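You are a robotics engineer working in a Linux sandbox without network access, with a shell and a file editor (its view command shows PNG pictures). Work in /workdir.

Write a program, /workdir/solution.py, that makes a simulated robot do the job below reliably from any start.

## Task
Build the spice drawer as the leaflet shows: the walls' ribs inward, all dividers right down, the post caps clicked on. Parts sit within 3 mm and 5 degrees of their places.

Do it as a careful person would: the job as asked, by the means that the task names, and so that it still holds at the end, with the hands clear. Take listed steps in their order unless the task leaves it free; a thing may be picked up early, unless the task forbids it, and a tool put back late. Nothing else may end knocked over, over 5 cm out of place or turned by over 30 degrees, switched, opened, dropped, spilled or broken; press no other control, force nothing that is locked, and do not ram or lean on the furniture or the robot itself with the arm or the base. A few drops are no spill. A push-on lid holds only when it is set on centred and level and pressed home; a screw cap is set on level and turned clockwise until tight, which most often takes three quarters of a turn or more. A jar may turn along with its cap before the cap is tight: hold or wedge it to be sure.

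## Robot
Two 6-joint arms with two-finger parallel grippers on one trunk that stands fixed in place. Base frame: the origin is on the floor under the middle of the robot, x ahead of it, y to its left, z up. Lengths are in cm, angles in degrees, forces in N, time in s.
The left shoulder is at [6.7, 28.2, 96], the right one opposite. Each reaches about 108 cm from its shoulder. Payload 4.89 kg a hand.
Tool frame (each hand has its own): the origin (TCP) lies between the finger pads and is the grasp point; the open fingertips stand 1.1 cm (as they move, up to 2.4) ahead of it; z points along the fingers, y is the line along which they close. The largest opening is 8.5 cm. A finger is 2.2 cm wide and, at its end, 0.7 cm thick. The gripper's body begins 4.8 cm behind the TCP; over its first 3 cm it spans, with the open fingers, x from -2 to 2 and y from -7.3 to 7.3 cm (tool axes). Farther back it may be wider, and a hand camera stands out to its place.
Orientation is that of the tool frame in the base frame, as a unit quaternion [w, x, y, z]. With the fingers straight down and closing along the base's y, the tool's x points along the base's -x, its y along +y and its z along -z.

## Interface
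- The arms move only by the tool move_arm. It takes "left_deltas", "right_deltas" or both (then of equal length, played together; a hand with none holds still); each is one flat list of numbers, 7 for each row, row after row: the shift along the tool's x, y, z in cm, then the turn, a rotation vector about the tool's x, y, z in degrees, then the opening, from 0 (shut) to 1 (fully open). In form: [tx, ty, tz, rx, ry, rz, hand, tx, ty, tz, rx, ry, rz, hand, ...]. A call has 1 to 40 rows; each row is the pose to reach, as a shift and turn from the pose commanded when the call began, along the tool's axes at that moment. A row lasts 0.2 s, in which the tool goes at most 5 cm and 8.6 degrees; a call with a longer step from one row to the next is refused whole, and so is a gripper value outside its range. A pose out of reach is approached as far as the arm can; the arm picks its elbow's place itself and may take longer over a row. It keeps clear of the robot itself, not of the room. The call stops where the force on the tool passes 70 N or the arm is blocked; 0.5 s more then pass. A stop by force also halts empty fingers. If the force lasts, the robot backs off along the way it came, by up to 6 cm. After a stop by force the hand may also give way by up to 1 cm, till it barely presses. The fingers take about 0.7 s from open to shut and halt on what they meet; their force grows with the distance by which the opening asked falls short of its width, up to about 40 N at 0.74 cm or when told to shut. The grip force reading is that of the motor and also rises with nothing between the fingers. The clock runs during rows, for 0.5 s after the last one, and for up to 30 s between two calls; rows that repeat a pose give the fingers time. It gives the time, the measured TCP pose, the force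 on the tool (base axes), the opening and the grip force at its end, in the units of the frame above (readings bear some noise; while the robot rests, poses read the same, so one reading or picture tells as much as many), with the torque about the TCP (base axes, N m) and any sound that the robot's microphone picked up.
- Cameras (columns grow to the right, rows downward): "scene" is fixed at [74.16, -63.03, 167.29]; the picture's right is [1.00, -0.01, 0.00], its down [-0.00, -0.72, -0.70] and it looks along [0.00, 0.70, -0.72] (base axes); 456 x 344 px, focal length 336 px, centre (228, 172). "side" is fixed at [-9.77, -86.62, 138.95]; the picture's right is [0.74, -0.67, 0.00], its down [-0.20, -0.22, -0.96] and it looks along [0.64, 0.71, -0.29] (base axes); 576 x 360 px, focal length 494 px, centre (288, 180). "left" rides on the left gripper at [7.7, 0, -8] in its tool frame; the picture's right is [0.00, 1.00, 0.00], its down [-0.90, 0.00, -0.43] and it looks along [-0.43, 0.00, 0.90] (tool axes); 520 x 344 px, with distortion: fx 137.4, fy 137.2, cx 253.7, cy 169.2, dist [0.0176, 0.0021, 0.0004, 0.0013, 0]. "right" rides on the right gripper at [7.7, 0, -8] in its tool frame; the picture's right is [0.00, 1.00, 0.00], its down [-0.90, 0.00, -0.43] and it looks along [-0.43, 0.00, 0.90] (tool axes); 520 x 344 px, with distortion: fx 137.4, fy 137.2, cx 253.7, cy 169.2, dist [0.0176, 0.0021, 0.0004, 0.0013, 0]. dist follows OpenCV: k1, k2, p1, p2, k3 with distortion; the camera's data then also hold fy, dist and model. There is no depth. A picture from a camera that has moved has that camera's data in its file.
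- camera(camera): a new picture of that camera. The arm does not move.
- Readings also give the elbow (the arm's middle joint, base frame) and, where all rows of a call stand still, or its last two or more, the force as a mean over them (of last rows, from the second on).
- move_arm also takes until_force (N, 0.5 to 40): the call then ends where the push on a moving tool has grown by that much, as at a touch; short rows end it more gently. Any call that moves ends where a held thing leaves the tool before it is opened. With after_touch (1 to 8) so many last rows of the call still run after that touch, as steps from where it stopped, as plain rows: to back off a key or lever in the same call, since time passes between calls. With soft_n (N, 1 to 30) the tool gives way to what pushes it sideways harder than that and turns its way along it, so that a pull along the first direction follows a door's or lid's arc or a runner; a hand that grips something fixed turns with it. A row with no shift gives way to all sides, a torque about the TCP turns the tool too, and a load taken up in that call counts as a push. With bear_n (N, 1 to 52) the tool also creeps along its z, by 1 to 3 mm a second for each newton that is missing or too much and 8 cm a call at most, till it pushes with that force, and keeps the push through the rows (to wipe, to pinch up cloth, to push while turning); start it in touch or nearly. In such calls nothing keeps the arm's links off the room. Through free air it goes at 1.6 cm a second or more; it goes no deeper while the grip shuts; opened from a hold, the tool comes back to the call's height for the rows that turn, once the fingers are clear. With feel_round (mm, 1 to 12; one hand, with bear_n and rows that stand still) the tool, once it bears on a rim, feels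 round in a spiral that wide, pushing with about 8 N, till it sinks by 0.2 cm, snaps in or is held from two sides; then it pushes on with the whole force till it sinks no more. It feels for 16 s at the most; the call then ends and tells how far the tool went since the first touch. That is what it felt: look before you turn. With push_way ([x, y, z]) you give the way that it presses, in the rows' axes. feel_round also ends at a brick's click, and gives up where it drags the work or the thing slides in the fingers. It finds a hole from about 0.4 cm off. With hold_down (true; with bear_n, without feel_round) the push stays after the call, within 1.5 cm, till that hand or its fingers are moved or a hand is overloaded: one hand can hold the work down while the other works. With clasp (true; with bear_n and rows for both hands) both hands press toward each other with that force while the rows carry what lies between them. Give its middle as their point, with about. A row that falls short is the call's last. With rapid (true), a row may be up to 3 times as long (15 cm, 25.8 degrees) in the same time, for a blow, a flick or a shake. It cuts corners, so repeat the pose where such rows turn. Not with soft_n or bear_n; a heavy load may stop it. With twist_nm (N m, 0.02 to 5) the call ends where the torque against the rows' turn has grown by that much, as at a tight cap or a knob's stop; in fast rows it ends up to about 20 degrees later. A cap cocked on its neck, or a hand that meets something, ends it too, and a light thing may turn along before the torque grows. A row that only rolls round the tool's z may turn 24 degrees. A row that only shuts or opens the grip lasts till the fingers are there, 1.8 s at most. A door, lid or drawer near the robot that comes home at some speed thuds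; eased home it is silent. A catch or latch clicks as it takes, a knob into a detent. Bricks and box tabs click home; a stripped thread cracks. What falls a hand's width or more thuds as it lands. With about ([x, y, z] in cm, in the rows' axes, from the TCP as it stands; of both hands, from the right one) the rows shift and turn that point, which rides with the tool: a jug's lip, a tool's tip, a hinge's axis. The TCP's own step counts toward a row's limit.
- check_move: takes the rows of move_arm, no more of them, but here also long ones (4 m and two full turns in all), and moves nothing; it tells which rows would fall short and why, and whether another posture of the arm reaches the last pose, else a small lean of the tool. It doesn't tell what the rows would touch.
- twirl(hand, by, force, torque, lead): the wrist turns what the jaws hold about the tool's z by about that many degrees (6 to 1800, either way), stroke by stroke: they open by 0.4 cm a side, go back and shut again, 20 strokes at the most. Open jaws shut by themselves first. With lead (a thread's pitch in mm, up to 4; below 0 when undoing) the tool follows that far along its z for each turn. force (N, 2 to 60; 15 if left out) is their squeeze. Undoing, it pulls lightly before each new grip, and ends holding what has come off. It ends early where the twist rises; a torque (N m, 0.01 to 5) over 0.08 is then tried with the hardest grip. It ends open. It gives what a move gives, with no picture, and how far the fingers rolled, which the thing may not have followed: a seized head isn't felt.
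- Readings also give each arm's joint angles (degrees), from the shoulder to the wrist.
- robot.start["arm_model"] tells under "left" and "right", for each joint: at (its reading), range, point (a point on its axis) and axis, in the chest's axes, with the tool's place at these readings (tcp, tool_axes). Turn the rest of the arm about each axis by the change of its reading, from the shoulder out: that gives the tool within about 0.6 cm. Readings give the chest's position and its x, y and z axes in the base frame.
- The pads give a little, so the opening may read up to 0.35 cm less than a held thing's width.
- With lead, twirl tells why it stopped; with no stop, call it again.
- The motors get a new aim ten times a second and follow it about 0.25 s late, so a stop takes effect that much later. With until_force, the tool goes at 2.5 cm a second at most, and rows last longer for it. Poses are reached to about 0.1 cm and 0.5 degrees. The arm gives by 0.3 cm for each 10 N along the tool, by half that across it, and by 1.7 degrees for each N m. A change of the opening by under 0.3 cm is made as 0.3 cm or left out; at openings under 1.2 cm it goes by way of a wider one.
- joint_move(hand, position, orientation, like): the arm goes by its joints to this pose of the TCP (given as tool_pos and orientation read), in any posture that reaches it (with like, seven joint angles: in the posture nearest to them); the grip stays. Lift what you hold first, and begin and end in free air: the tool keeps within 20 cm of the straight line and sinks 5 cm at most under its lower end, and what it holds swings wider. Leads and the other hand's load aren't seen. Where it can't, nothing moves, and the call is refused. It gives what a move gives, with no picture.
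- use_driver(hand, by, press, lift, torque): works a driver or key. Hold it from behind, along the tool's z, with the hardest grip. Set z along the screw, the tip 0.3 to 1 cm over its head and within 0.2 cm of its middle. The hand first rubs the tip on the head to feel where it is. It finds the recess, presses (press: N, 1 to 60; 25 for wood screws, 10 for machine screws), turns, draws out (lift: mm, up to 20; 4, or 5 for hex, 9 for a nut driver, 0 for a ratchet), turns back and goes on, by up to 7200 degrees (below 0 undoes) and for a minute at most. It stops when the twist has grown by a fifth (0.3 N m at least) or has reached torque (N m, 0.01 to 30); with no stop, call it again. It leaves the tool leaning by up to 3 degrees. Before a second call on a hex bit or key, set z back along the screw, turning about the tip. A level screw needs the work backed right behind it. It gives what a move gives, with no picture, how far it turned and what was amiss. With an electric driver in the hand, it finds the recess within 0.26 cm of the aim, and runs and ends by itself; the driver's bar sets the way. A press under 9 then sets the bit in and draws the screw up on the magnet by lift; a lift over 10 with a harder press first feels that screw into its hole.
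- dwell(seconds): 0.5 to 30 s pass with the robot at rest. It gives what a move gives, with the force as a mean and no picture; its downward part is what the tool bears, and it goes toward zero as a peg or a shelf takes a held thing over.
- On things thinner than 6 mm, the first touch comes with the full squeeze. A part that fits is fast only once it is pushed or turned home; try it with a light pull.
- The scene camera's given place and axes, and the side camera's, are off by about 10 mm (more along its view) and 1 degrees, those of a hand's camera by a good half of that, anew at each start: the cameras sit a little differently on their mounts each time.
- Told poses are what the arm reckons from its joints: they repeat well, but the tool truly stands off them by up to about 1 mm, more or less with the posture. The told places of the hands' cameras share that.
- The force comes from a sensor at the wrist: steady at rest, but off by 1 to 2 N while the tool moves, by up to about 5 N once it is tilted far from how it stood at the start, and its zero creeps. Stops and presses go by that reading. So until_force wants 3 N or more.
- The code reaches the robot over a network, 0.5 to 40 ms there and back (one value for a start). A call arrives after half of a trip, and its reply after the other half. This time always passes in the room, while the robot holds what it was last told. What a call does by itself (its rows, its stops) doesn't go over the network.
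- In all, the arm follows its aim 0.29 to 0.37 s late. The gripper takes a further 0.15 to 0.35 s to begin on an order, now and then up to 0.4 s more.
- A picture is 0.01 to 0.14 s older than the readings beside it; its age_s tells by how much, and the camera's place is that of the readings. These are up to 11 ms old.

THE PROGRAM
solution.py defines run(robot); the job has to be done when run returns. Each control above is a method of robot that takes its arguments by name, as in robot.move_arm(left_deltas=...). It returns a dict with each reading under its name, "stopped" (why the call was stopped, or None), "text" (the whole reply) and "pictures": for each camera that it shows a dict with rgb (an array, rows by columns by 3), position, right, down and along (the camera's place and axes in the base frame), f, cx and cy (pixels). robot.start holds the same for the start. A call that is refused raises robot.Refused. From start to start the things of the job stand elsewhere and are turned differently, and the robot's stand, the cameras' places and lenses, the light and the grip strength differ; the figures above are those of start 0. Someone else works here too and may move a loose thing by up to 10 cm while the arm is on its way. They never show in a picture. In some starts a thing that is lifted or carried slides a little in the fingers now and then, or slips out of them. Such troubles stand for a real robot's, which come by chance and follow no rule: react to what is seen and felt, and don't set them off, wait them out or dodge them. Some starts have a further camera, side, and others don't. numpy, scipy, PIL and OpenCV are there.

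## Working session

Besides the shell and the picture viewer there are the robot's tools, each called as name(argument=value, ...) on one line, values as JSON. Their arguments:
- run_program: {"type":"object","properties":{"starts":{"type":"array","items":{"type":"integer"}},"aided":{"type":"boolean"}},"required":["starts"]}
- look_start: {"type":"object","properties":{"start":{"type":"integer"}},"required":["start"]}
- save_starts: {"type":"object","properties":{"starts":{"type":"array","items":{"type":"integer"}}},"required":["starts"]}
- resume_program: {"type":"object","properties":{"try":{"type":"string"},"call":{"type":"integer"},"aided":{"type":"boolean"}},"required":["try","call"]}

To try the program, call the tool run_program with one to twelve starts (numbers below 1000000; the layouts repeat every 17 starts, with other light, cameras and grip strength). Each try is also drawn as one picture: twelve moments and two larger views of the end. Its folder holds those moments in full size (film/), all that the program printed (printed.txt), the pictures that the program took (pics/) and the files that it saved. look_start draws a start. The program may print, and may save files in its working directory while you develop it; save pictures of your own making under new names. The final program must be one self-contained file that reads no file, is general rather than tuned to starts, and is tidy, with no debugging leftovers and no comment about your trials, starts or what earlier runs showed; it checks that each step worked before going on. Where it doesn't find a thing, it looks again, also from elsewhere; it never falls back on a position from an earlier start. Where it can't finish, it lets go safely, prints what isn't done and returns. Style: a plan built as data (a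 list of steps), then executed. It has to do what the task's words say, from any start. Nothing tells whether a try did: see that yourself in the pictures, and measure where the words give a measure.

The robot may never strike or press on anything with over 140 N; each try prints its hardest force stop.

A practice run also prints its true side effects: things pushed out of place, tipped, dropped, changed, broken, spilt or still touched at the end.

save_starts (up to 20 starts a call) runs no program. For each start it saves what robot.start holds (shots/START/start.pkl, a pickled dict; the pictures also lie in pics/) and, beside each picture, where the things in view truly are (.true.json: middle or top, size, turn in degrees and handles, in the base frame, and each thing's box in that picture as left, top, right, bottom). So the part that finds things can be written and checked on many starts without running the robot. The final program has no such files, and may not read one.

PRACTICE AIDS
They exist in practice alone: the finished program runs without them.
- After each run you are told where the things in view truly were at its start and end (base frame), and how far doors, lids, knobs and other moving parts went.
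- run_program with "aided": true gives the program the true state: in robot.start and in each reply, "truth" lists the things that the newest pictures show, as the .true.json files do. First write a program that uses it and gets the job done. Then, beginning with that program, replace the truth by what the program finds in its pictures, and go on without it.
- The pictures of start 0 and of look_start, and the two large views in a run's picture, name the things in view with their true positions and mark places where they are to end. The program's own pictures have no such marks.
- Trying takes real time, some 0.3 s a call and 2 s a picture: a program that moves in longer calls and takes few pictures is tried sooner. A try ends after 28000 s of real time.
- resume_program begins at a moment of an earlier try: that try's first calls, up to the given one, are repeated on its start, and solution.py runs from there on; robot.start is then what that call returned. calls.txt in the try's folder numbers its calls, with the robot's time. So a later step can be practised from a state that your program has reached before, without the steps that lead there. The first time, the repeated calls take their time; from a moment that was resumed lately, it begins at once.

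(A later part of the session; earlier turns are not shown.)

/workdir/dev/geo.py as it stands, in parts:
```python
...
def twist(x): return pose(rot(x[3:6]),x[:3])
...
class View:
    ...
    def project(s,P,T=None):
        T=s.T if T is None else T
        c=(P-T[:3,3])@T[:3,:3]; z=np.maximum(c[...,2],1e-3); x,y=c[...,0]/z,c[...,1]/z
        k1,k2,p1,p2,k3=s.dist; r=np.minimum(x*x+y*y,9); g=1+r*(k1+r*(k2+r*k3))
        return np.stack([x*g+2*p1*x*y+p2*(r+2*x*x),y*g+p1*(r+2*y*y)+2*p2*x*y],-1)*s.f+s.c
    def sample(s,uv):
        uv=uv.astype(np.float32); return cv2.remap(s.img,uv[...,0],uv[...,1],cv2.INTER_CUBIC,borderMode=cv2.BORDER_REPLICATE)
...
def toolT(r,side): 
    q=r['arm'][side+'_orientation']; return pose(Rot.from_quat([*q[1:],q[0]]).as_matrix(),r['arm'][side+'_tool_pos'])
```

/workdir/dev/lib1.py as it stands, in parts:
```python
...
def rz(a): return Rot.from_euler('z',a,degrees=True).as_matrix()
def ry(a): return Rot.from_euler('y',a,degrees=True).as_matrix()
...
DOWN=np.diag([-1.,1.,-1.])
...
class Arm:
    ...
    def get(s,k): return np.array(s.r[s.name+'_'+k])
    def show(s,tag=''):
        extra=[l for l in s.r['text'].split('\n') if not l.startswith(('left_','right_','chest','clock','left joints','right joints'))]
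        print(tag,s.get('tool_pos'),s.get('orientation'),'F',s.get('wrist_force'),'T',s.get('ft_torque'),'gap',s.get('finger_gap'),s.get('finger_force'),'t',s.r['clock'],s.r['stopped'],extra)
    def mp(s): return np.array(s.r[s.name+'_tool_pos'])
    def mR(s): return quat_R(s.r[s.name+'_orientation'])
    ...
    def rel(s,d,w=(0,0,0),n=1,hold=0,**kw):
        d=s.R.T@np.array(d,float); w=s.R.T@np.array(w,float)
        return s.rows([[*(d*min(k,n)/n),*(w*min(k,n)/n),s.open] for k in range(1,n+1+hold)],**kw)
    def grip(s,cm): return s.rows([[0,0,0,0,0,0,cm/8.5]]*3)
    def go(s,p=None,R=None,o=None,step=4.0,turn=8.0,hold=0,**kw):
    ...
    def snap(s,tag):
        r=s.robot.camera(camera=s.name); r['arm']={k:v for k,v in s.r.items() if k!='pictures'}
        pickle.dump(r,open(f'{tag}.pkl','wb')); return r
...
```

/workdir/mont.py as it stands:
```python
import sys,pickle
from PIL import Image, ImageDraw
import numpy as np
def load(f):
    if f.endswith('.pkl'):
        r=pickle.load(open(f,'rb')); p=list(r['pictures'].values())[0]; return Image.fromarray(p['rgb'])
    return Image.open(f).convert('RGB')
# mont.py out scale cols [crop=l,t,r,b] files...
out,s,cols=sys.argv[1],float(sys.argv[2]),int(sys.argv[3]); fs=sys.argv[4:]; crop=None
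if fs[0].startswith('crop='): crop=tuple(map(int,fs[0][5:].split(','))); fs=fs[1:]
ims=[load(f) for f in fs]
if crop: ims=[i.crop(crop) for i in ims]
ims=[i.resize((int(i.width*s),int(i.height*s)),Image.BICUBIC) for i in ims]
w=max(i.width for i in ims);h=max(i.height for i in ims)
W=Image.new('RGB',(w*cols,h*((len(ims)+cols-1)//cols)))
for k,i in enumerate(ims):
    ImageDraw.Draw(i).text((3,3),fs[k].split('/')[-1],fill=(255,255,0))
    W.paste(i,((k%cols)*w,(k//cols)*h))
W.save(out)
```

View /workdir/v/a.png

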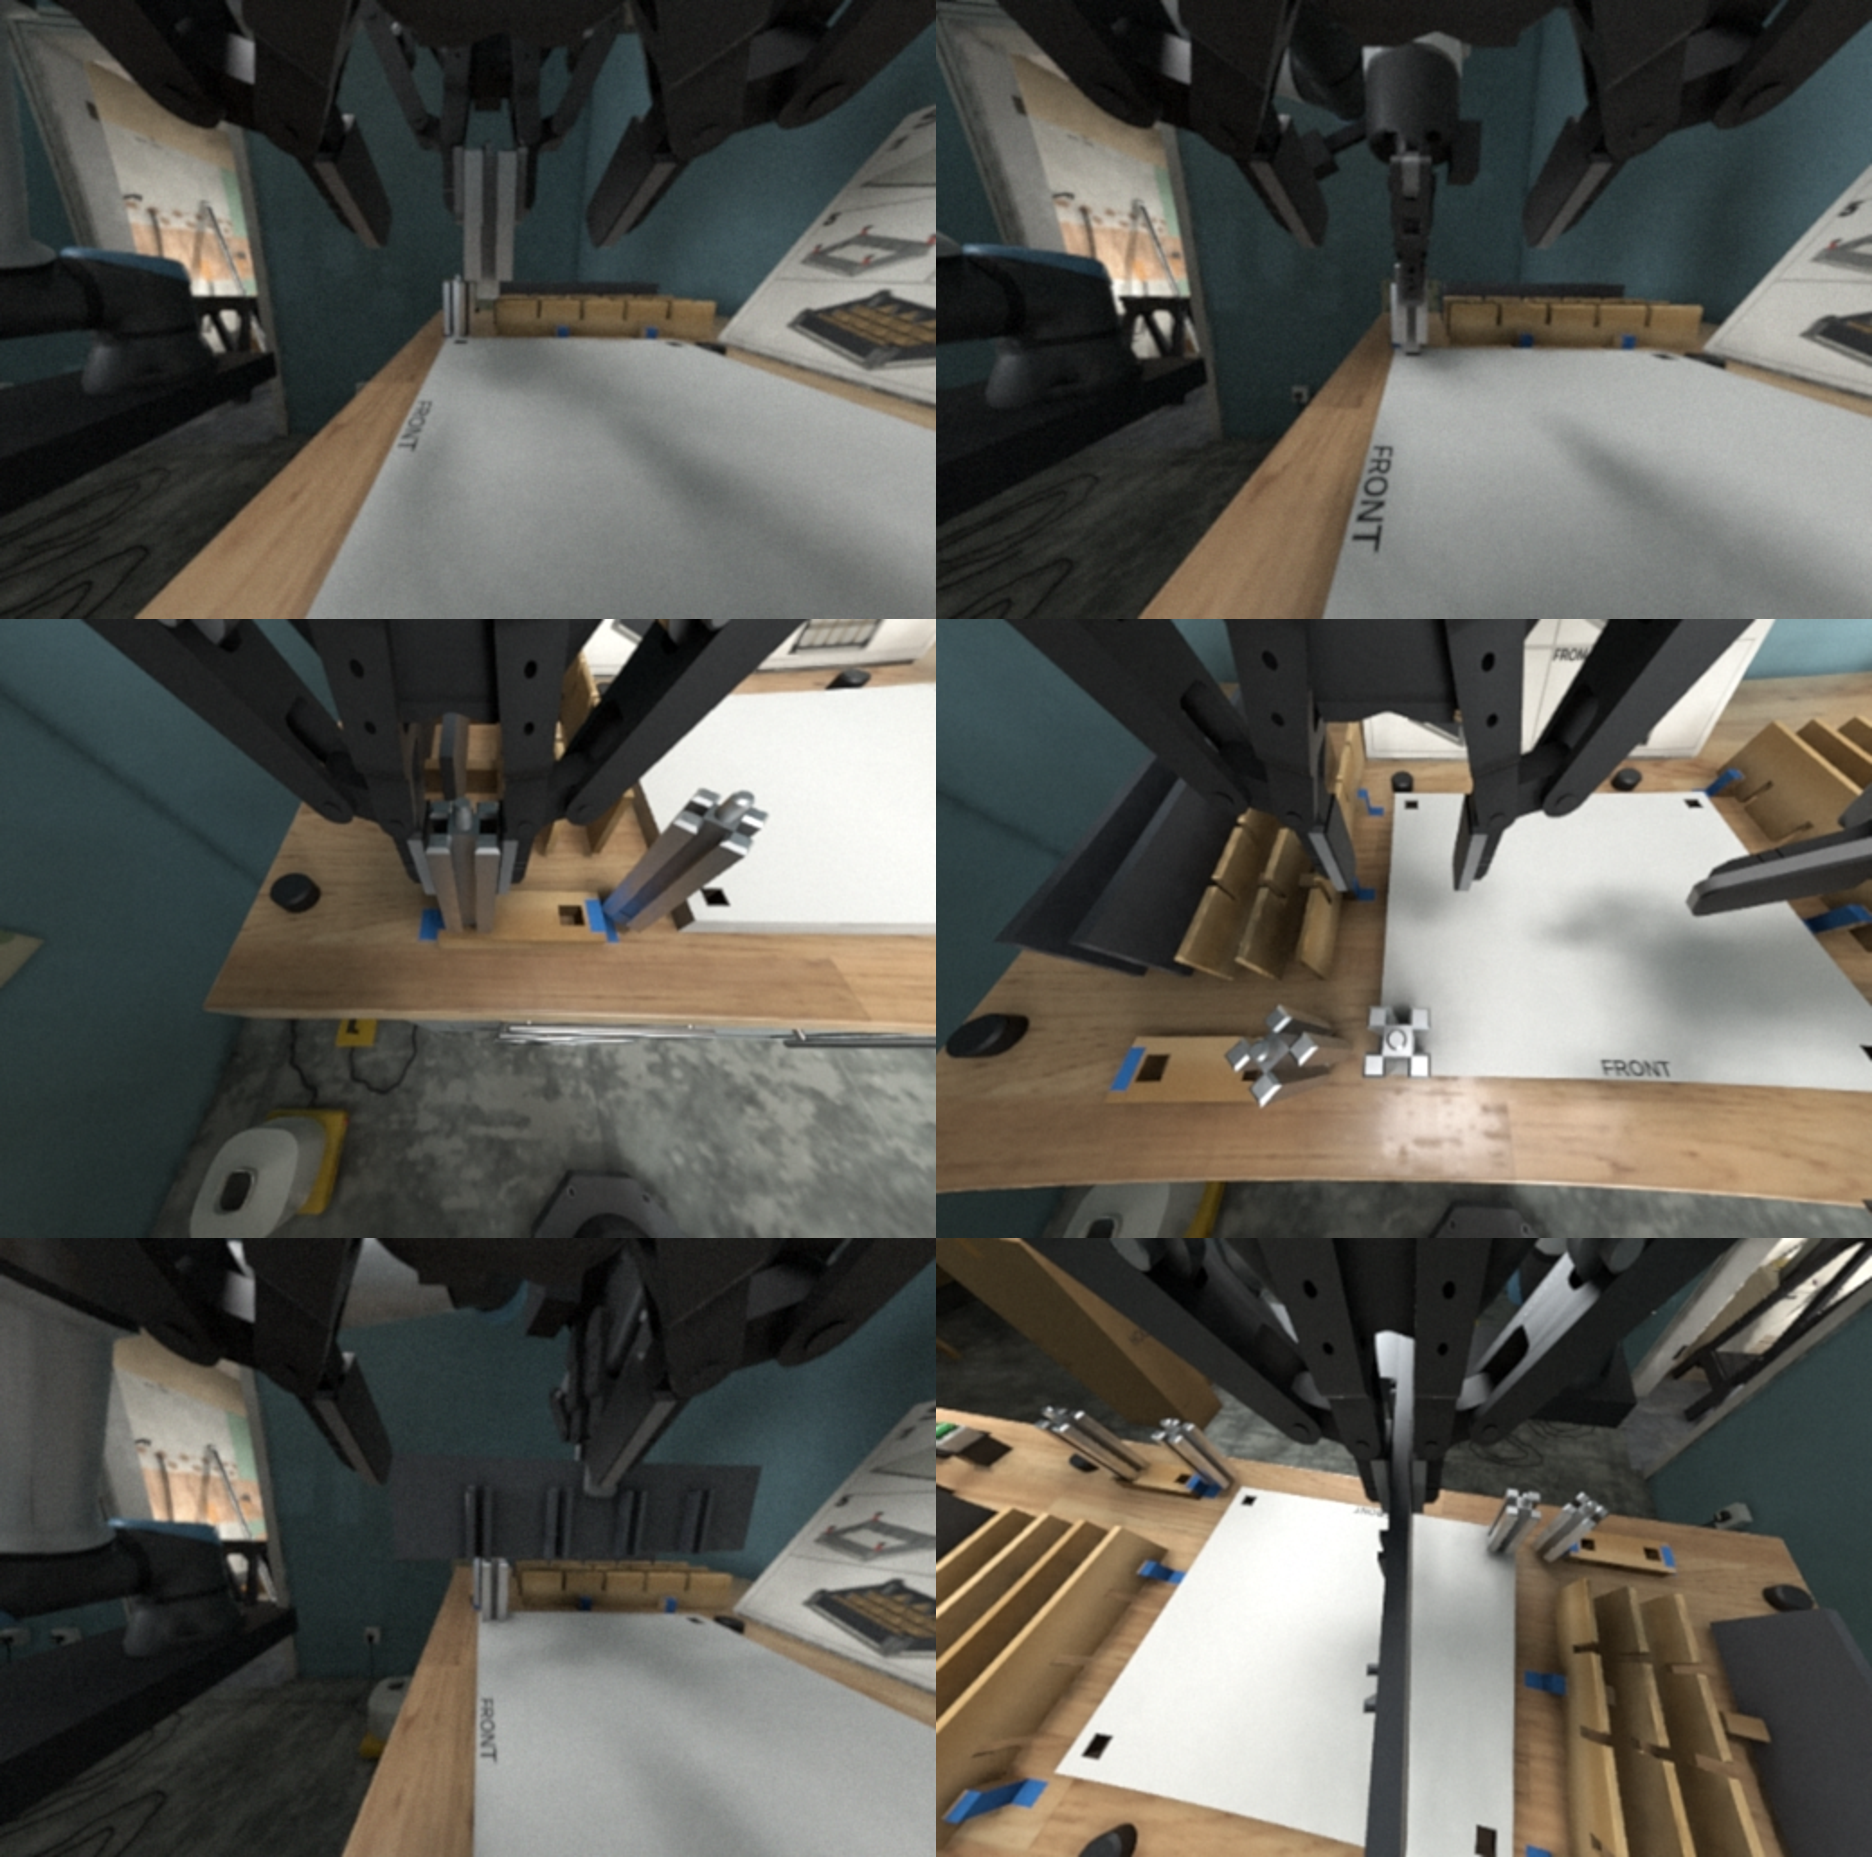

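```bash
cd /workdir; cat > dev/rectify.py <<'E'
import sys,glob,pickle; sys.path.insert(0,'dev')
from geo import *
from PIL import Image
np.set_printoptions(precision=3,suppress=True,linewidth=170)
FIX={'left':twist([-0.657,-0.231,-0.201,-0.057,0.572,-0.484]),'right':twist([0.407,-0.28,0.776,0.892,0.449,-0.381])}
def load(f,FIX=FIX):
    r=pickle.load(open(f,'rb')); side=list(r['pictures'])[0]; v=View(r['pictures'][side],FIX[side]); v.r=r; v.side=side; v.tool=toolT(r,side); v.other=toolT(r,'left' if side=='right' else 'right'); return v
def rectify(v,o,ex,ey,xr,yr,s=40,gain=1,grid=1):
    xs=np.arange(xr[0],xr[1],1/s); ys=np.arange(yr[0],yr[1],1/s)
    P=np.array(o)+xs[None,:,None]*np.array(ex)+ys[:,None,None]*np.array(ey)
    im=np.clip(v.sample(v.project(P))*gain,0,255).astype(np.uint8).copy()
    for x in np.arange(np.ceil(xr[0]),xr[1],grid):
        cv2.putText(im,f'{x:g}',(int((x-xr[0])*s)-4,12),0,.4,(255,255,0))
        for y in np.arange(np.ceil(yr[0]),yr[1],grid): cv2.circle(im,(int((x-xr[0])*s),int((y-yr[0])*s)),1,(255,0,0),-1)
    for y in np.arange(np.ceil(yr[0]),yr[1],grid): cv2.putText(im,f'{y:g}',(0,int((y-yr[0])*s)+4),0,.4,(255,255,0))
    return im
def save(ims,f='v/a.png'):
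    h=max(i.shape[0] for i in ims); Image.fromarray(np.hstack([np.pad(i,((0,h-i.shape[0]),(0,4),(0,0))) for i in ims])).save(f)
E
python3 - <<'E'
import sys; sys.path.insert(0,'dev')
from rectify import *
d='runs/007_start0/'
v=load(d+'post2.pkl'); T=v.other
a=rectify(v,T[:3,3]-1.2*T[:3,0],T[:3,1],T[:3,2],(-8,8),(-12,9),gain=2.5)
v=load(d+'above_r.pkl'); T=v.other
b=rectify(v,T[:3,3],T[:3,0],T[:3,2],(-9,12),(-22,9),s=28,gain=2.5)
v=load(d+'top.pkl')
c=rectify(v,[65.2,22.87,99.6],[1,0,0],[0,1,0],(-2,2),(-2,2),s=150,grid=.2)
save([a,b,c])
E
```

```text
(no output)
```

View /workdir/v/a.png

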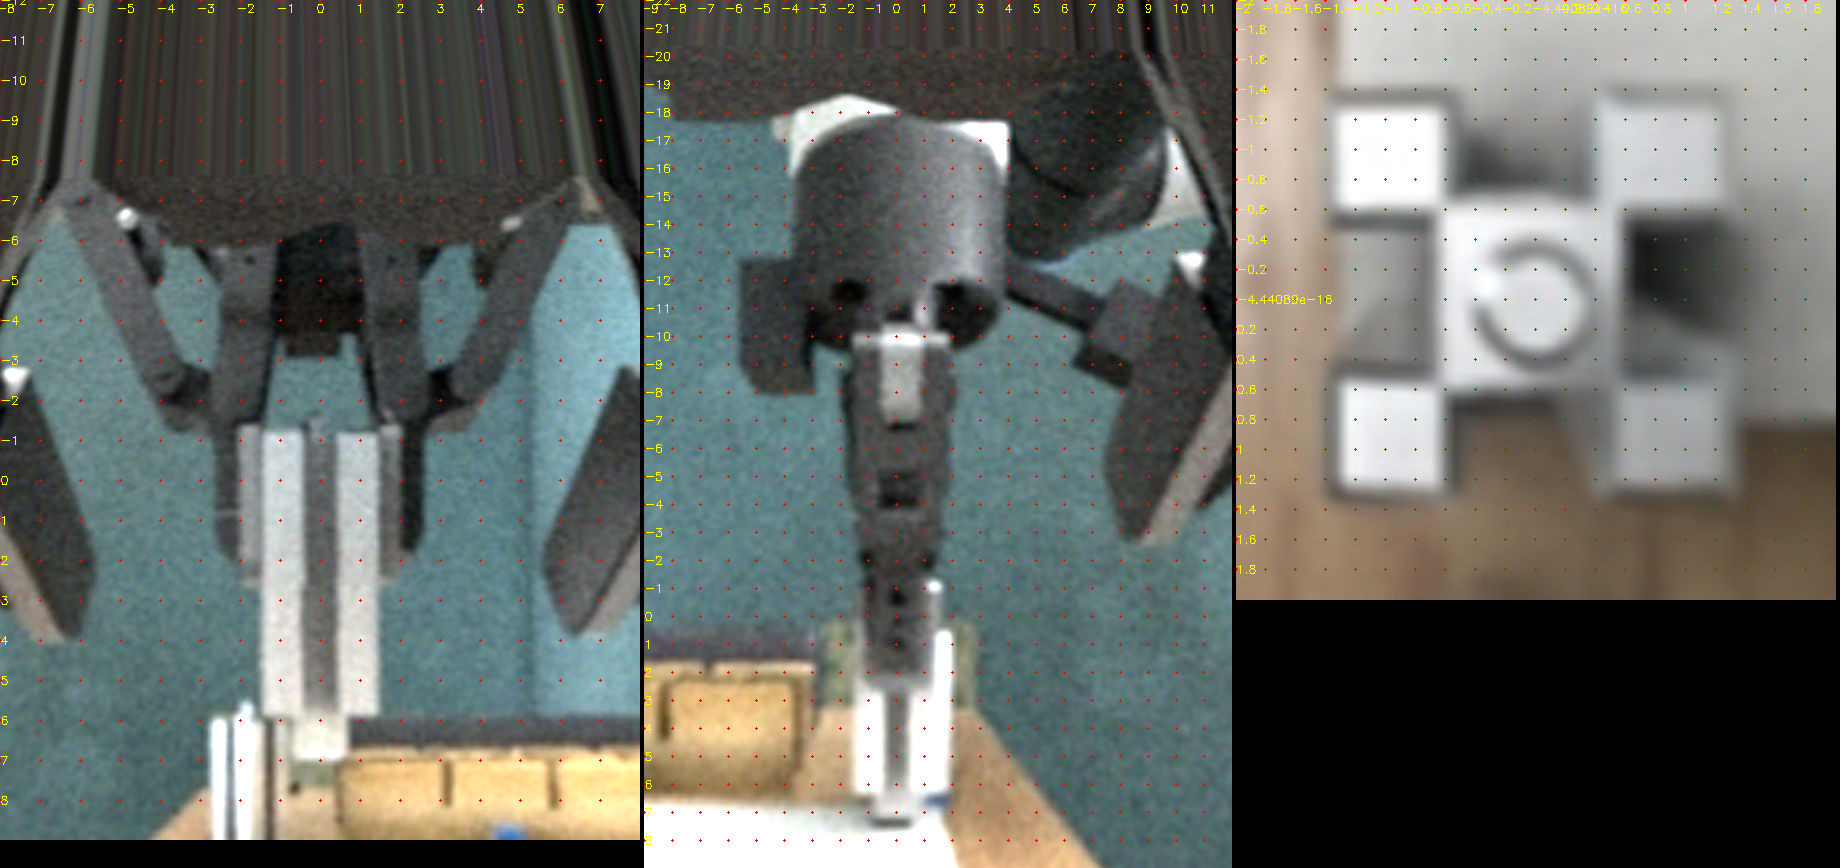

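```bash
cd /workdir; python3 - <<'E'
import sys; sys.path.insert(0,'dev')
from rectify import *
d='runs/007_start0/'
v=load(d+'wall2.pkl'); T=v.other
a=rectify(v,T[:3,3]+1.1*T[:3,1],T[:3,0],T[:3,2],(-15,15),(-1,8),s=60,gain=3.5)
v=load(d+'wall3.pkl'); T=v.other
b=rectify(v,T[:3,3]+1.1*T[:3,1],T[:3,0],T[:3,2],(-15,15),(-1,8),s=60,gain=3.5)
v=load(d+'wall_own2.pkl'); T=v.tool
c=rectify(v,T[:3,3]+2.1*T[:3,2],T[:3,0],T[:3,1],(-5,15),(-1,2),s=90,gain=1.5,grid=.5)
v=load('runs/003_start0/f.pkl') if 0 else None
save([np.vstack([a,b,c])])
E
```

```text
(no output)
```

View /workdir/v/a.png

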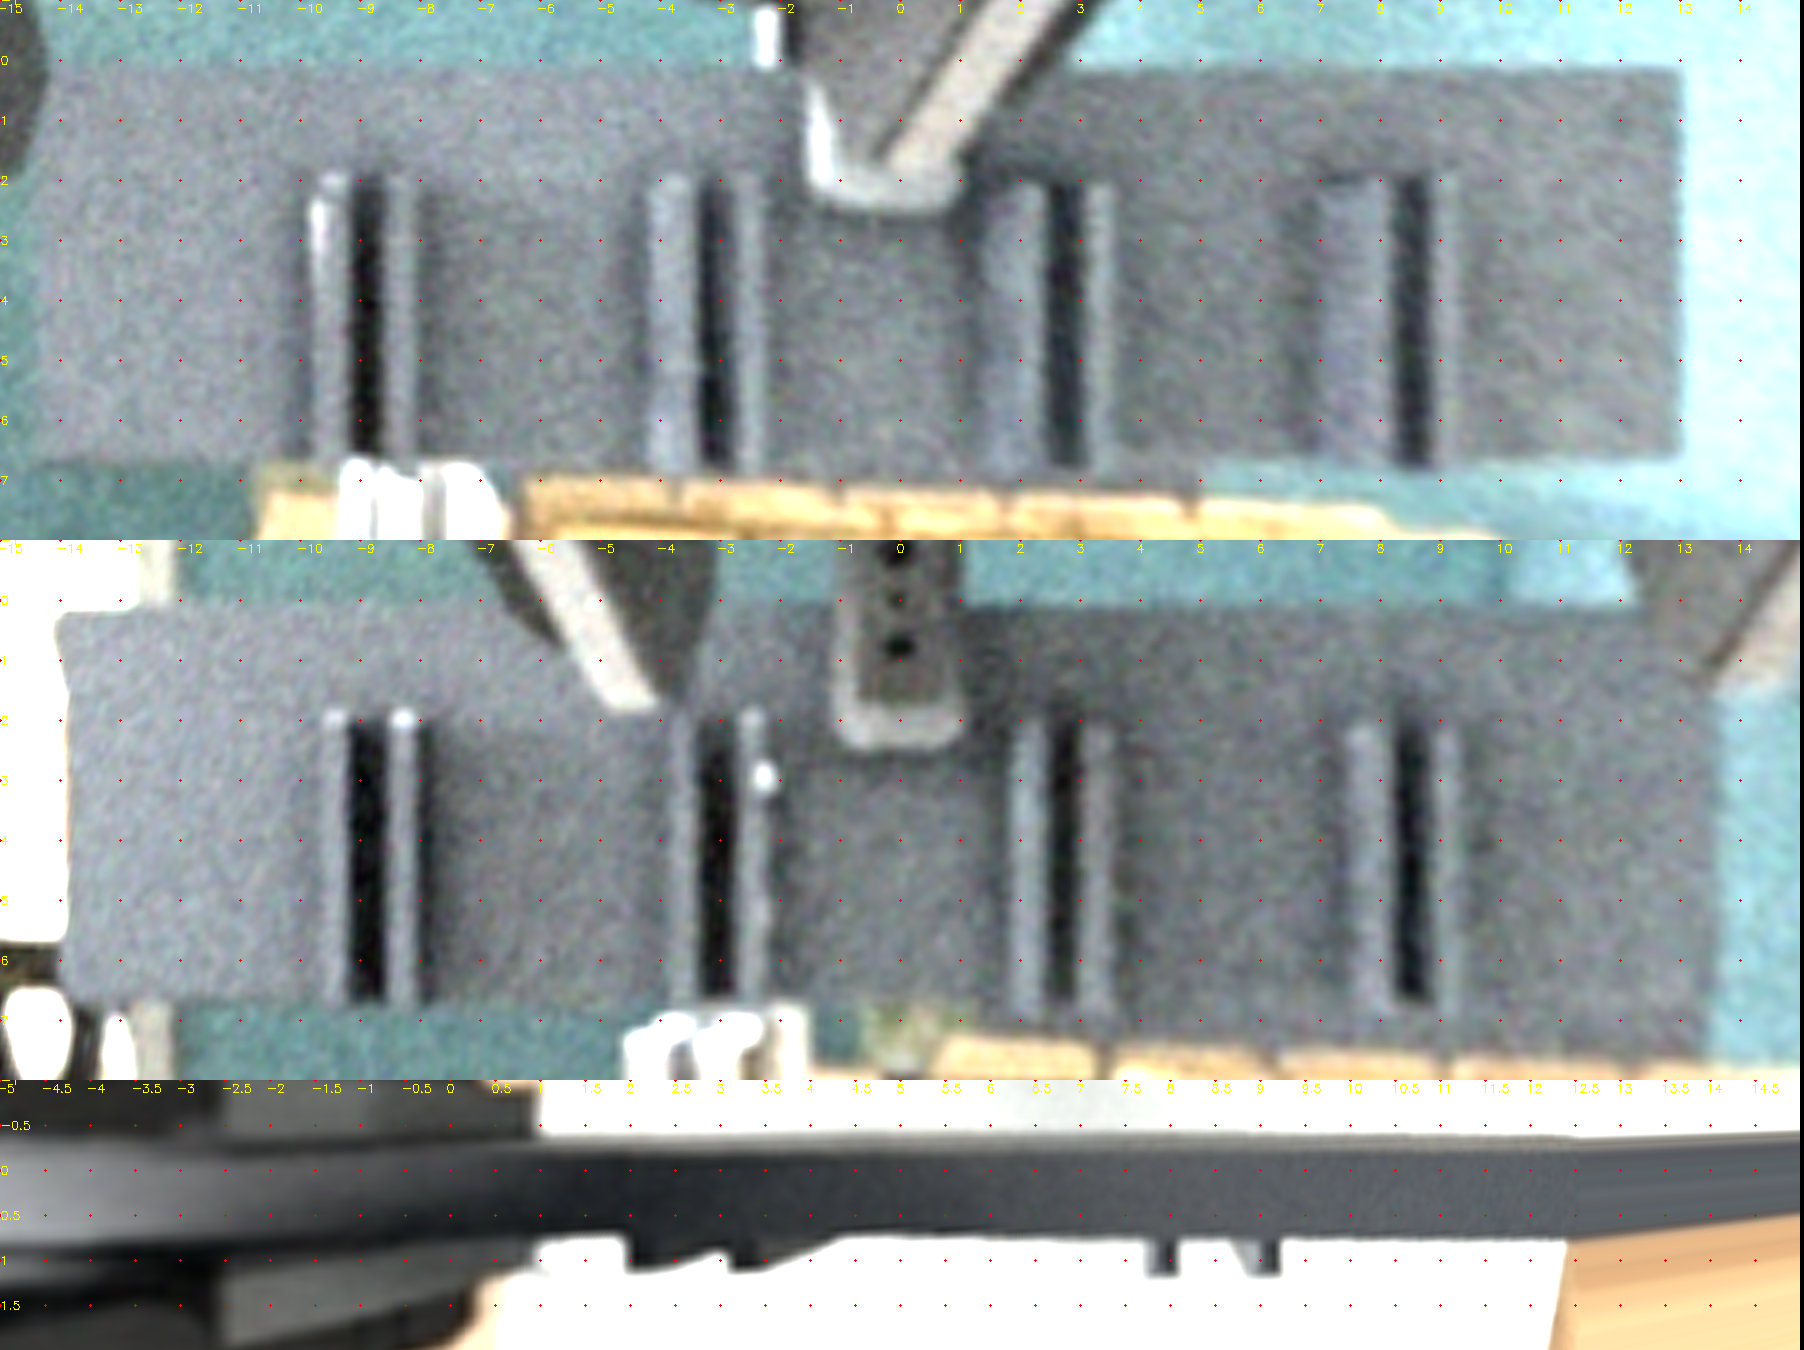

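```bash
cd /workdir; sed -i "s/extra=\[l for l in s.r\['text'\].split('\\\\n') if not l.startswith((/extra=[l[:150] for l in s.r['text'].split('\\\\n') if not l.startswith(('stopped',/; s/s.r\['stopped'\],extra)/(s.r['stopped'] or '')[:30],extra)/" dev/lib1.py; cat dev/lib1.py > solution.py; cat >> solution.py <<'E'
def run(robot):
    L=Arm(robot,'left'); Rr=Arm(robot,'right')
    cx,cy=77.15,7.85; t0=time.time()
    def err(tag): print(tag,L.mp()-L.p,Rot.from_matrix(L.mR()@L.R.T).as_rotvec(degrees=True).round(2),L.get('joint angles'))
    Rr.go([58,-25,112],DOWN)
    L.go([70,30,108],DOWN,o=5,hold=1); err('arrive')
    L.rel([0,0,0],hold=4); err('wait')
    for i in range(8): L.rel([.025,0,0],hold=1); err('x')
    for i in range(8): L.rel([0,0,0],[0,0,.12],hold=1); err('yaw')
    for d in ([1,0,0],[-1,0,0],[0,1,0],[0,-1,0],[0,0,1],[0,0,-1],[0,0,1],[0,0,-1]): L.rel(d,n=3,hold=1); err(str(d))
    print('real',time.time()-t0,L.r['clock'])
    L.go([65.85,51.55,104],DOWN,o=4.5); L.go([65.85,51.55,93.6],hold=1); L.snap('cap0'); L.grip(0); L.show('cap'); L.snap('cap1')
    L.go([65.85,51.55,104]); L.go([68,20,106]); L.go([68,12,108],rz(-90)@ry(-60)@DOWN,hold=1)
    V=rz(90)@ry(-55)@DOWN
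    Rr.go([66,-8,106],V); Rr.go([68,4,107],V,hold=2); Rr.snap('cap2'); Rr.go([66,-8,106],V)
    L.go([66,30,108],DOWN); L.go([63.72,38.93,103.6],DOWN,hold=1); L.snap('cap3')
    L.rel([0,0,-1.5],n=10,until_force=4); L.show('cap touch')
    for i in range(5): L.rel([0,0,-.3],hold=1); L.show('cap press')
    L.rel([0,0,1.0],hold=1); L.grip(4.5); L.show('open'); L.snap('cap4'); L.go([63.72,38.93,105]); L.grip(0)
    L.rel([0,0,-3],n=15,until_force=4); L.show('tip touch')
    for i in range(6): L.rel([0,0,-.4],hold=1); L.show('tip press')
    L.go([63.72,38.93,107])
    L.go([78.2,40.25,104],DOWN,o=2.2,hold=1); L.go([78.2,40.25,99.2],hold=1); L.grip(0); L.show('wall gripped')
    L.go([78.2,40.25,109],hold=2); L.show('lifted'); L.go([74,14,109],rz(-90)@DOWN,hold=2); L.show('moved')
    print([t for t in L.snap('w0')['truth'] if t['name']=='long wall'])
    L.go([74,14,101.5],hold=1); L.rel([0,0,-2],n=10,until_force=3); L.show('stand'); L.grip(2.2); L.go([74,14,106]); L.go([66,25,110],DOWN)
    print([t for t in L.snap('w1')['truth'] if t['name']=='long wall'])
    print('real',time.time()-t0,L.r['clock'])
E
```

```text
(no output)
```

run_program(starts=[0], aided=true)

```text
start 0: the program ran to its end; ended at 100 s after 73 calls; force stops 0; side effects: none; picture: runs/008_start0/film.png
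truly, at the start (base frame, cm): corner post middle [64.7, 28.4, 95.5], turned -40.0 degrees; corner post middle [62.5, -12.4, 95.5], turned -6.0 degrees; corner post middle [63.8, 39.0, 95.9], turned -90.0 degrees; corner post middle [63.8, -23.0, 95.9], turned -90.0 degrees; long wall middle [84.3, 40.6, 95.1], turned 0.0 degrees; short wall middle [84.3, -28.3, 95.1], turned 180.0 degrees; long wall middle [84.3, 44.2, 95.1], turned 0.0 degrees; short wall middle [84.3, -31.9, 95.1], turned 180.0 degrees; long divider middle [84.3, 29.5, 94.1], turned 0.0 degrees; long divider middle [84.3, 33.1, 94.1], turned 0.0 degrees; long divider middle [84.3, 36.7, 94.1], turned 0.0 degrees; cross divider middle [84.3, -13.5, 94.1], turned 0.0 degrees; cross divider middle [84.3, -17.1, 94.1], turned 0.0 degrees; cross divider middle [84.3, -20.7, 94.1], turned 0.0 degrees; cross divider middle [84.3, -24.3, 94.1], turned 0.0 degrees; post cap middle [65.9, 51.6, 91.6], turned 171.0 degrees
truly, at the end (base frame, cm): corner post middle [64.7, 28.4, 95.5], turned -40.0 degrees; corner post middle [62.5, -12.4, 95.5], turned -6.0 degrees; corner post middle [63.8, 39.0, 95.9], turned -89.0 degrees; corner post middle [63.8, -23.0, 95.9], turned -90.0 degrees; long wall middle [74.3, 7.9, 96.1], turned -90.0 degrees; short wall middle [84.3, -28.3, 95.1], turned 180.0 degrees; long wall middle [84.3, 44.2, 95.1], turned 0.0 degrees; short wall middle [84.3, -31.9, 95.1], turned 180.0 degrees; long divider middle [84.3, 29.5, 94.1], turned 0.0 degrees; long divider middle [84.3, 33.1, 94.1], turned 0.0 degrees; long divider middle [84.3, 36.7, 94.1], turned 0.0 degrees; cross divider middle [84.3, -13.5, 94.1], turned 0.0 degrees; cross divider middle [84.3, -17.1, 94.1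], turned 0.0 degrees; cross divider middle [84.3, -20.7, 94.1], turned 0.0 degrees; cross divider middle [84.3, -24.3, 94.1], turned 0.0 degrees; post cap middle [63.8, 39.0, 100.3], turned 169.0 degrees
93 102.27] [ 0.    -0.001  1.     0.001] F [-0.3  0.6  7.7] T [-0.1   0.03  0.01] gap 2.77 40.3 t 63.2  []
cap press [ 63.71  38.92 102.26] [ 0.001 -0.001  1.     0.001] F [-1.4  0.5 14.1] T [-0.1   0.07  0.01] gap 2.77 39.6 t 64.2  []
cap press [ 63.66  38.93 102.16] [ 0.002 -0.001  1.     0.001] F [-0.9  0.  18. ] T [-0.08  0.03  0.02] gap 2.77 39.9 t 65.3  ['heard: snap']
open [ 63.7   38.93 102.34] [-0.001 -0.001  1.     0.001] F [1.  0.3 0. ] T [-0.05  0.13  0.  ] gap 4.56 0.0 t 68.0  []
tip touch [ 63.69  38.99 103.27] [-0.001 -0.001  1.     0.001] F [0.3 0.9 1.4] T [-0.11  0.03  0.  ] gap 0.0 29.9 t 73.6 stopped in row 11 (left hand): []
tip press [ 63.68  38.99 103.25] [ 0.    -0.001  1.     0.001] F [-1.1  0.9  9. ] T [-0.13  0.09  0.  ] gap 0.0 29.9 t 74.6  []
tip press [ 63.68  38.99 103.23] [ 0.001 -0.001  1.     0.002] F [-2.7  0.8 17.1] T [-0.11  0.12  0.  ] gap 0.0 29.3 t 75.7  []
tip press [ 63.68  38.99 103.22] [ 0.002 -0.001  1.     0.002] F [-3.9  1.  26.2] T [-0.14  0.21  0.01] gap 0.0 29.9 t 76.7  []
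tip press [ 63.65  38.97 103.21] [ 0.003 -0.001  1.     0.002] F [-4.6  1.  32.5] T [-0.15  0.26  0.  ] gap 0.0 29.8 t 77.8  []
tip press [ 63.65  38.97 103.2 ] [ 0.004 -0.001  1.     0.003] F [-6.   0.7 41.2] T [-0.12  0.26  0.  ] gap 0.0 30.1 t 78.8  []
tip press [ 63.65  38.96 103.2 ] [ 0.004 -0.001  1.     0.003] F [-6.9  0.8 49.7] T [-0.12  0.31  0.  ] gap 0.0 29.6 t 79.9  []
wall gripped [78.14 40.3  99.19] [-0.001  0.     1.     0.   ] F [0.3 0.3 0.7] T [-0.11  0.05  0.  ] gap 0.8 39.6 t 85.7  []
lifted [ 78.14  40.33 108.96] [-0.003 -0.001  1.     0.001] F [ 0.6  0.8 -2.1] T [-0.12  0.17  0.01] gap 0.8 39.6 t 87.4  []
moved [ 73.91  13.97 108.94] [ 0.     0.706  0.708 -0.001] F [ 0.1  1.1 -1.2] T [-0.07  0.04  0.  ] gap 0.8 40.0 t 90.8  []
[{'name': 'long wall', 'centre': [74.3, 7.9, 104.8], 'size': [28.6, 1.5, 7.0], 'yaw': -90.0, 'tilt': 0, 'foot_top_z': [101.3, 108.4]}, {'name': 'long wall', 'centre': [84.3, 44.2, 95.1], 'size': [28.6, 1.5, 7.0], 'yaw': 0.0, 'tilt': 0, 'foot_top_z': [91.6, 98.6]}]
stand [ 73.91  14.03 100.22] [0.    0.705 0.709 0.   ] F [-0.6  0.9  1.1] T [-0.02 -0.08  0.01] gap 0.8 39.7 t 94.5 stopped in row 9 (left hand):  []
[{'name': 'long wall', 'centre': [74.3, 7.9, 96.1], 'size': [28.6, 1.5, 7.0], 'yaw': -90.0, 'tilt': 0, 'foot_top_z': [92.6, 99.6]}, {'name': 'long wall', 'centre': [84.3, 44.2, 95.1], 'size': [28.6, 1.5, 7.0], 'yaw': 0.0, 'tilt': 0, 'foot_top_z': [91.6, 98.6]}]
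real 78.8191328048706 100.2
```

```bash
cd /workdir/runs/008_start0; head -44 printed.txt | cut -c1-200; python3 ../../mont.py ../../v/a.png 3.5 2 crop=130,80,390,280 cap1.pkl cap2.pkl cap3.pkl cap4.pkl
```

```text
arrive [-0.02  0.04 -0.01] [ 0.    0.11 -0.11] [-1.3 20.2  0.  75.1 95.3 90.  -1.4]
wait [-0.01  0.03 -0.03] [ 0.    0.   -0.11] [-1.3 20.2  0.  75.2 95.4 90.  -1.4]
x [-0.035  0.03  -0.03 ] [ 0.    0.   -0.11] [-1.3 20.2  0.  75.2 95.4 90.  -1.4]
x [-0.06  0.03 -0.03] [ 0.    0.   -0.11] [-1.3 20.2  0.  75.2 95.4 90.  -1.4]
x [ 0.005  0.03  -0.02 ] [ 0.    0.   -0.11] [-1.3 20.4  0.  75.  95.3 90.  -1.4]
x [-0.02  0.03 -0.02] [ 0.    0.   -0.11] [-1.3 20.4  0.  75.  95.3 90.  -1.4]
x [-0.045  0.03  -0.02 ] [ 0.    0.   -0.11] [-1.3 20.4  0.  75.  95.3 90.  -1.4]
x [-0.07  0.03 -0.02] [ 0.    0.   -0.11] [-1.3 20.4  0.  75.  95.3 90.  -1.4]
x [-0.095  0.03  -0.02 ] [ 0.    0.   -0.11] [-1.3 20.4  0.  75.  95.3 90.  -1.4]
x [-0.01  0.02 -0.02] [ 0.    0.   -0.11] [-1.3 20.5  0.  74.8 95.3 90.  -1.4]
yaw [-0.01  0.02 -0.02] [ 0.    0.   -0.23] [-1.3 20.5  0.  74.8 95.3 90.  -1.4]
yaw [-0.01  0.02 -0.02] [0.  0.  0.1] [-1.3 20.5  0.  74.8 95.3 90.  -0.9]
yaw [-0.01  0.02 -0.02] [ 0.    0.   -0.02] [-1.3 20.5  0.  74.8 95.3 90.  -0.9]
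yaw [-0.01  0.01 -0.02] [ 0.    0.   -0.14] [-1.3 20.5  0.  74.8 95.3 90.  -0.9]
yaw [-0.01  0.01 -0.02] [ 0.    0.   -0.26] [-1.3 20.5  0.  74.8 95.3 90.  -0.9]
yaw [-0.01  0.02 -0.02] [0.  0.  0.2] [-1.3 20.5  0.  74.8 95.3 90.  -0.4]
yaw [-0.01  0.01 -0.02] [0.   0.   0.08] [-1.3 20.5  0.  74.8 95.3 90.  -0.4]
yaw [-0.01  0.01 -0.02] [ 0.    0.   -0.04] [-1.3 20.5  0.  74.8 95.3 90.  -0.4]
[1, 0, 0] [-0.08  0.02  0.02] [ 0.    0.   -0.04] [-1.2 21.8  0.  72.9 94.7 90.  -0.4]
[-1, 0, 0] [-0.06  0.03  0.04] [ 0.    0.   -0.04] [-1.3 20.4  0.  74.8 95.2 90.  -0.4]
[0, 1, 0] [-0.04  0.03  0.01] [ 0.    0.   -0.04] [-2.2 20.2  0.  75.2 95.4 90.  -1.3]
[0, -1, 0] [-0.05  0.01 -0.01] [ 0.    0.   -0.04] [-1.3 20.5  0.  74.8 95.3 90.  -0.4]
[0, 0, 1] [-0.06  0.   -0.01] [ 0.    0.   -0.04] [-1.3 20.3  0.  73.5 93.8 90.  -0.4]
[0, 0, -1] [-0.02  0.    0.  ] [ 0.    0.   -0.04] [-1.3 20.5  0.  74.8 95.2 90.  -0.4]
[0, 0, 1] [-0.04  0.    0.03] [ 0.    0.   -0.04] [-1.2 20.4  0.  73.4 93.8 90.  -0.4]
[0, 0, -1] [-0.01  0.03  0.  ] [ 0.    0.   -0.04] [-1.2 20.5  0.  74.7 95.2 90.  -0.4]
real 16.176904916763306 33.9
cap [65.79 51.61 93.63] [0.001 0.002 1.    0.   ] F [0.4 1.  0.7] T [-0.13  0.05  0.02] gap 2.77 39.6 t 39.1  []
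cap touch [ 63.7   38.95 102.84] [-0.001 -0.001  1.     0.001] F [0.3 0.6 1.1] T [-0.12  0.08  0.02] gap 2.77 40.0 t 60.0 stopped in row 8 (left hand):  []
cap press [ 63.71  38.96 102.51] [-0.001 -0.001  1.     0.001] F [1.  0.4 0.5] T [-0.08  0.13  0.02] gap 2.77 39.9 t 61.1  []
cap press [ 63.7   38.93 102.28] [-0.001 -0.001  1.     0.001] F [-0.1  0.3  3. ] T [-0.05  0.03  0.  ] gap 2.77 39.5 t 62.1  []
cap press [ 63.71  38.93 102.27] [ 0.    -0.001  1.     0.001] F [-0.3  0.6  7.7] T [-0.1   0.03  0.01] gap 2.77 40.3 t 63.2  []
cap press [ 63.71  38.92 102.26] [ 0.001 -0.001  1.     0.001] F [-1.4  0.5 14.1] T [-0.1   0.07  0.01] gap 2.77 39.6 t 64.2  []
cap press [ 63.66  38.93 102.16] [ 0.002 -0.001  1.     0.001] F [-0.9  0.  18. ] T [-0.08  0.03  0.02] gap 2.77 39.9 t 65.3  ['heard: snap']
open [ 63.7   38.93 102.34] [-0.001 -0.001  1.     0.001] F [1.  0.3 0. ] T [-0.05  0.13  0.  ] gap 4.56 0.0 t 68.0  []
tip touch [ 63.69  38.99 103.27] [-0.001 -0.001  1.     0.001] F [0.3 0.9 1.4] T [-0.11  0.03  0.  ] gap 0.0 29.9 t 73.6 stopped in row 11 (left hand): []
tip press [ 63.68  38.99 103.25] [ 0.    -0.001  1.     0.001] F [-1.1  0.9  9. ] T [-0.13  0.09  0.  ] gap 0.0 29.9 t 74.6  []
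tip press [ 63.68  38.99 103.23] [ 0.001 -0.001  1.     0.002] F [-2.7  0.8 17.1] T [-0.11  0.12  0.  ] gap 0.0 29.3 t 75.7  []
tip press [ 63.68  38.99 103.22] [ 0.002 -0.001  1.     0.002] F [-3.9  1.  26.2] T [-0.14  0.21  0.01] gap 0.0 29.9 t 76.7  []
tip press [ 63.65  38.97 103.21] [ 0.003 -0.001  1.     0.002] F [-4.6  1.  32.5] T [-0.15  0.26  0.  ] gap 0.0 29.8 t 77.8  []
tip press [ 63.65  38.97 103.2 ] [ 0.004 -0.001  1.     0.003] F [-6.   0.7 41.2] T [-0.12  0.26  0.  ] gap 0.0 30.1 t 78.8  []
tip press [ 63.65  38.96 103.2 ] [ 0.004 -0.001  1.     0.003] F [-6.9  0.8 49.7] T [-0.12  0.31  0.  ] gap 0.0 29.6 t 79.9  []
wall gripped [78.14 40.3  99.19] [-0.001  0.     1.     0.   ] F [0.3 0.3 0.7] T [-0.11  0.05  0.  ] gap 0.8 39.6 t 85.7  []
lifted [ 78.14  40.33 108.96] [-0.003 -0.001  1.     0.001] F [ 0.6  0.8 -2.1] T [-0.12  0.17  0.01] gap 0.8 39.6 t 87.4  []
```

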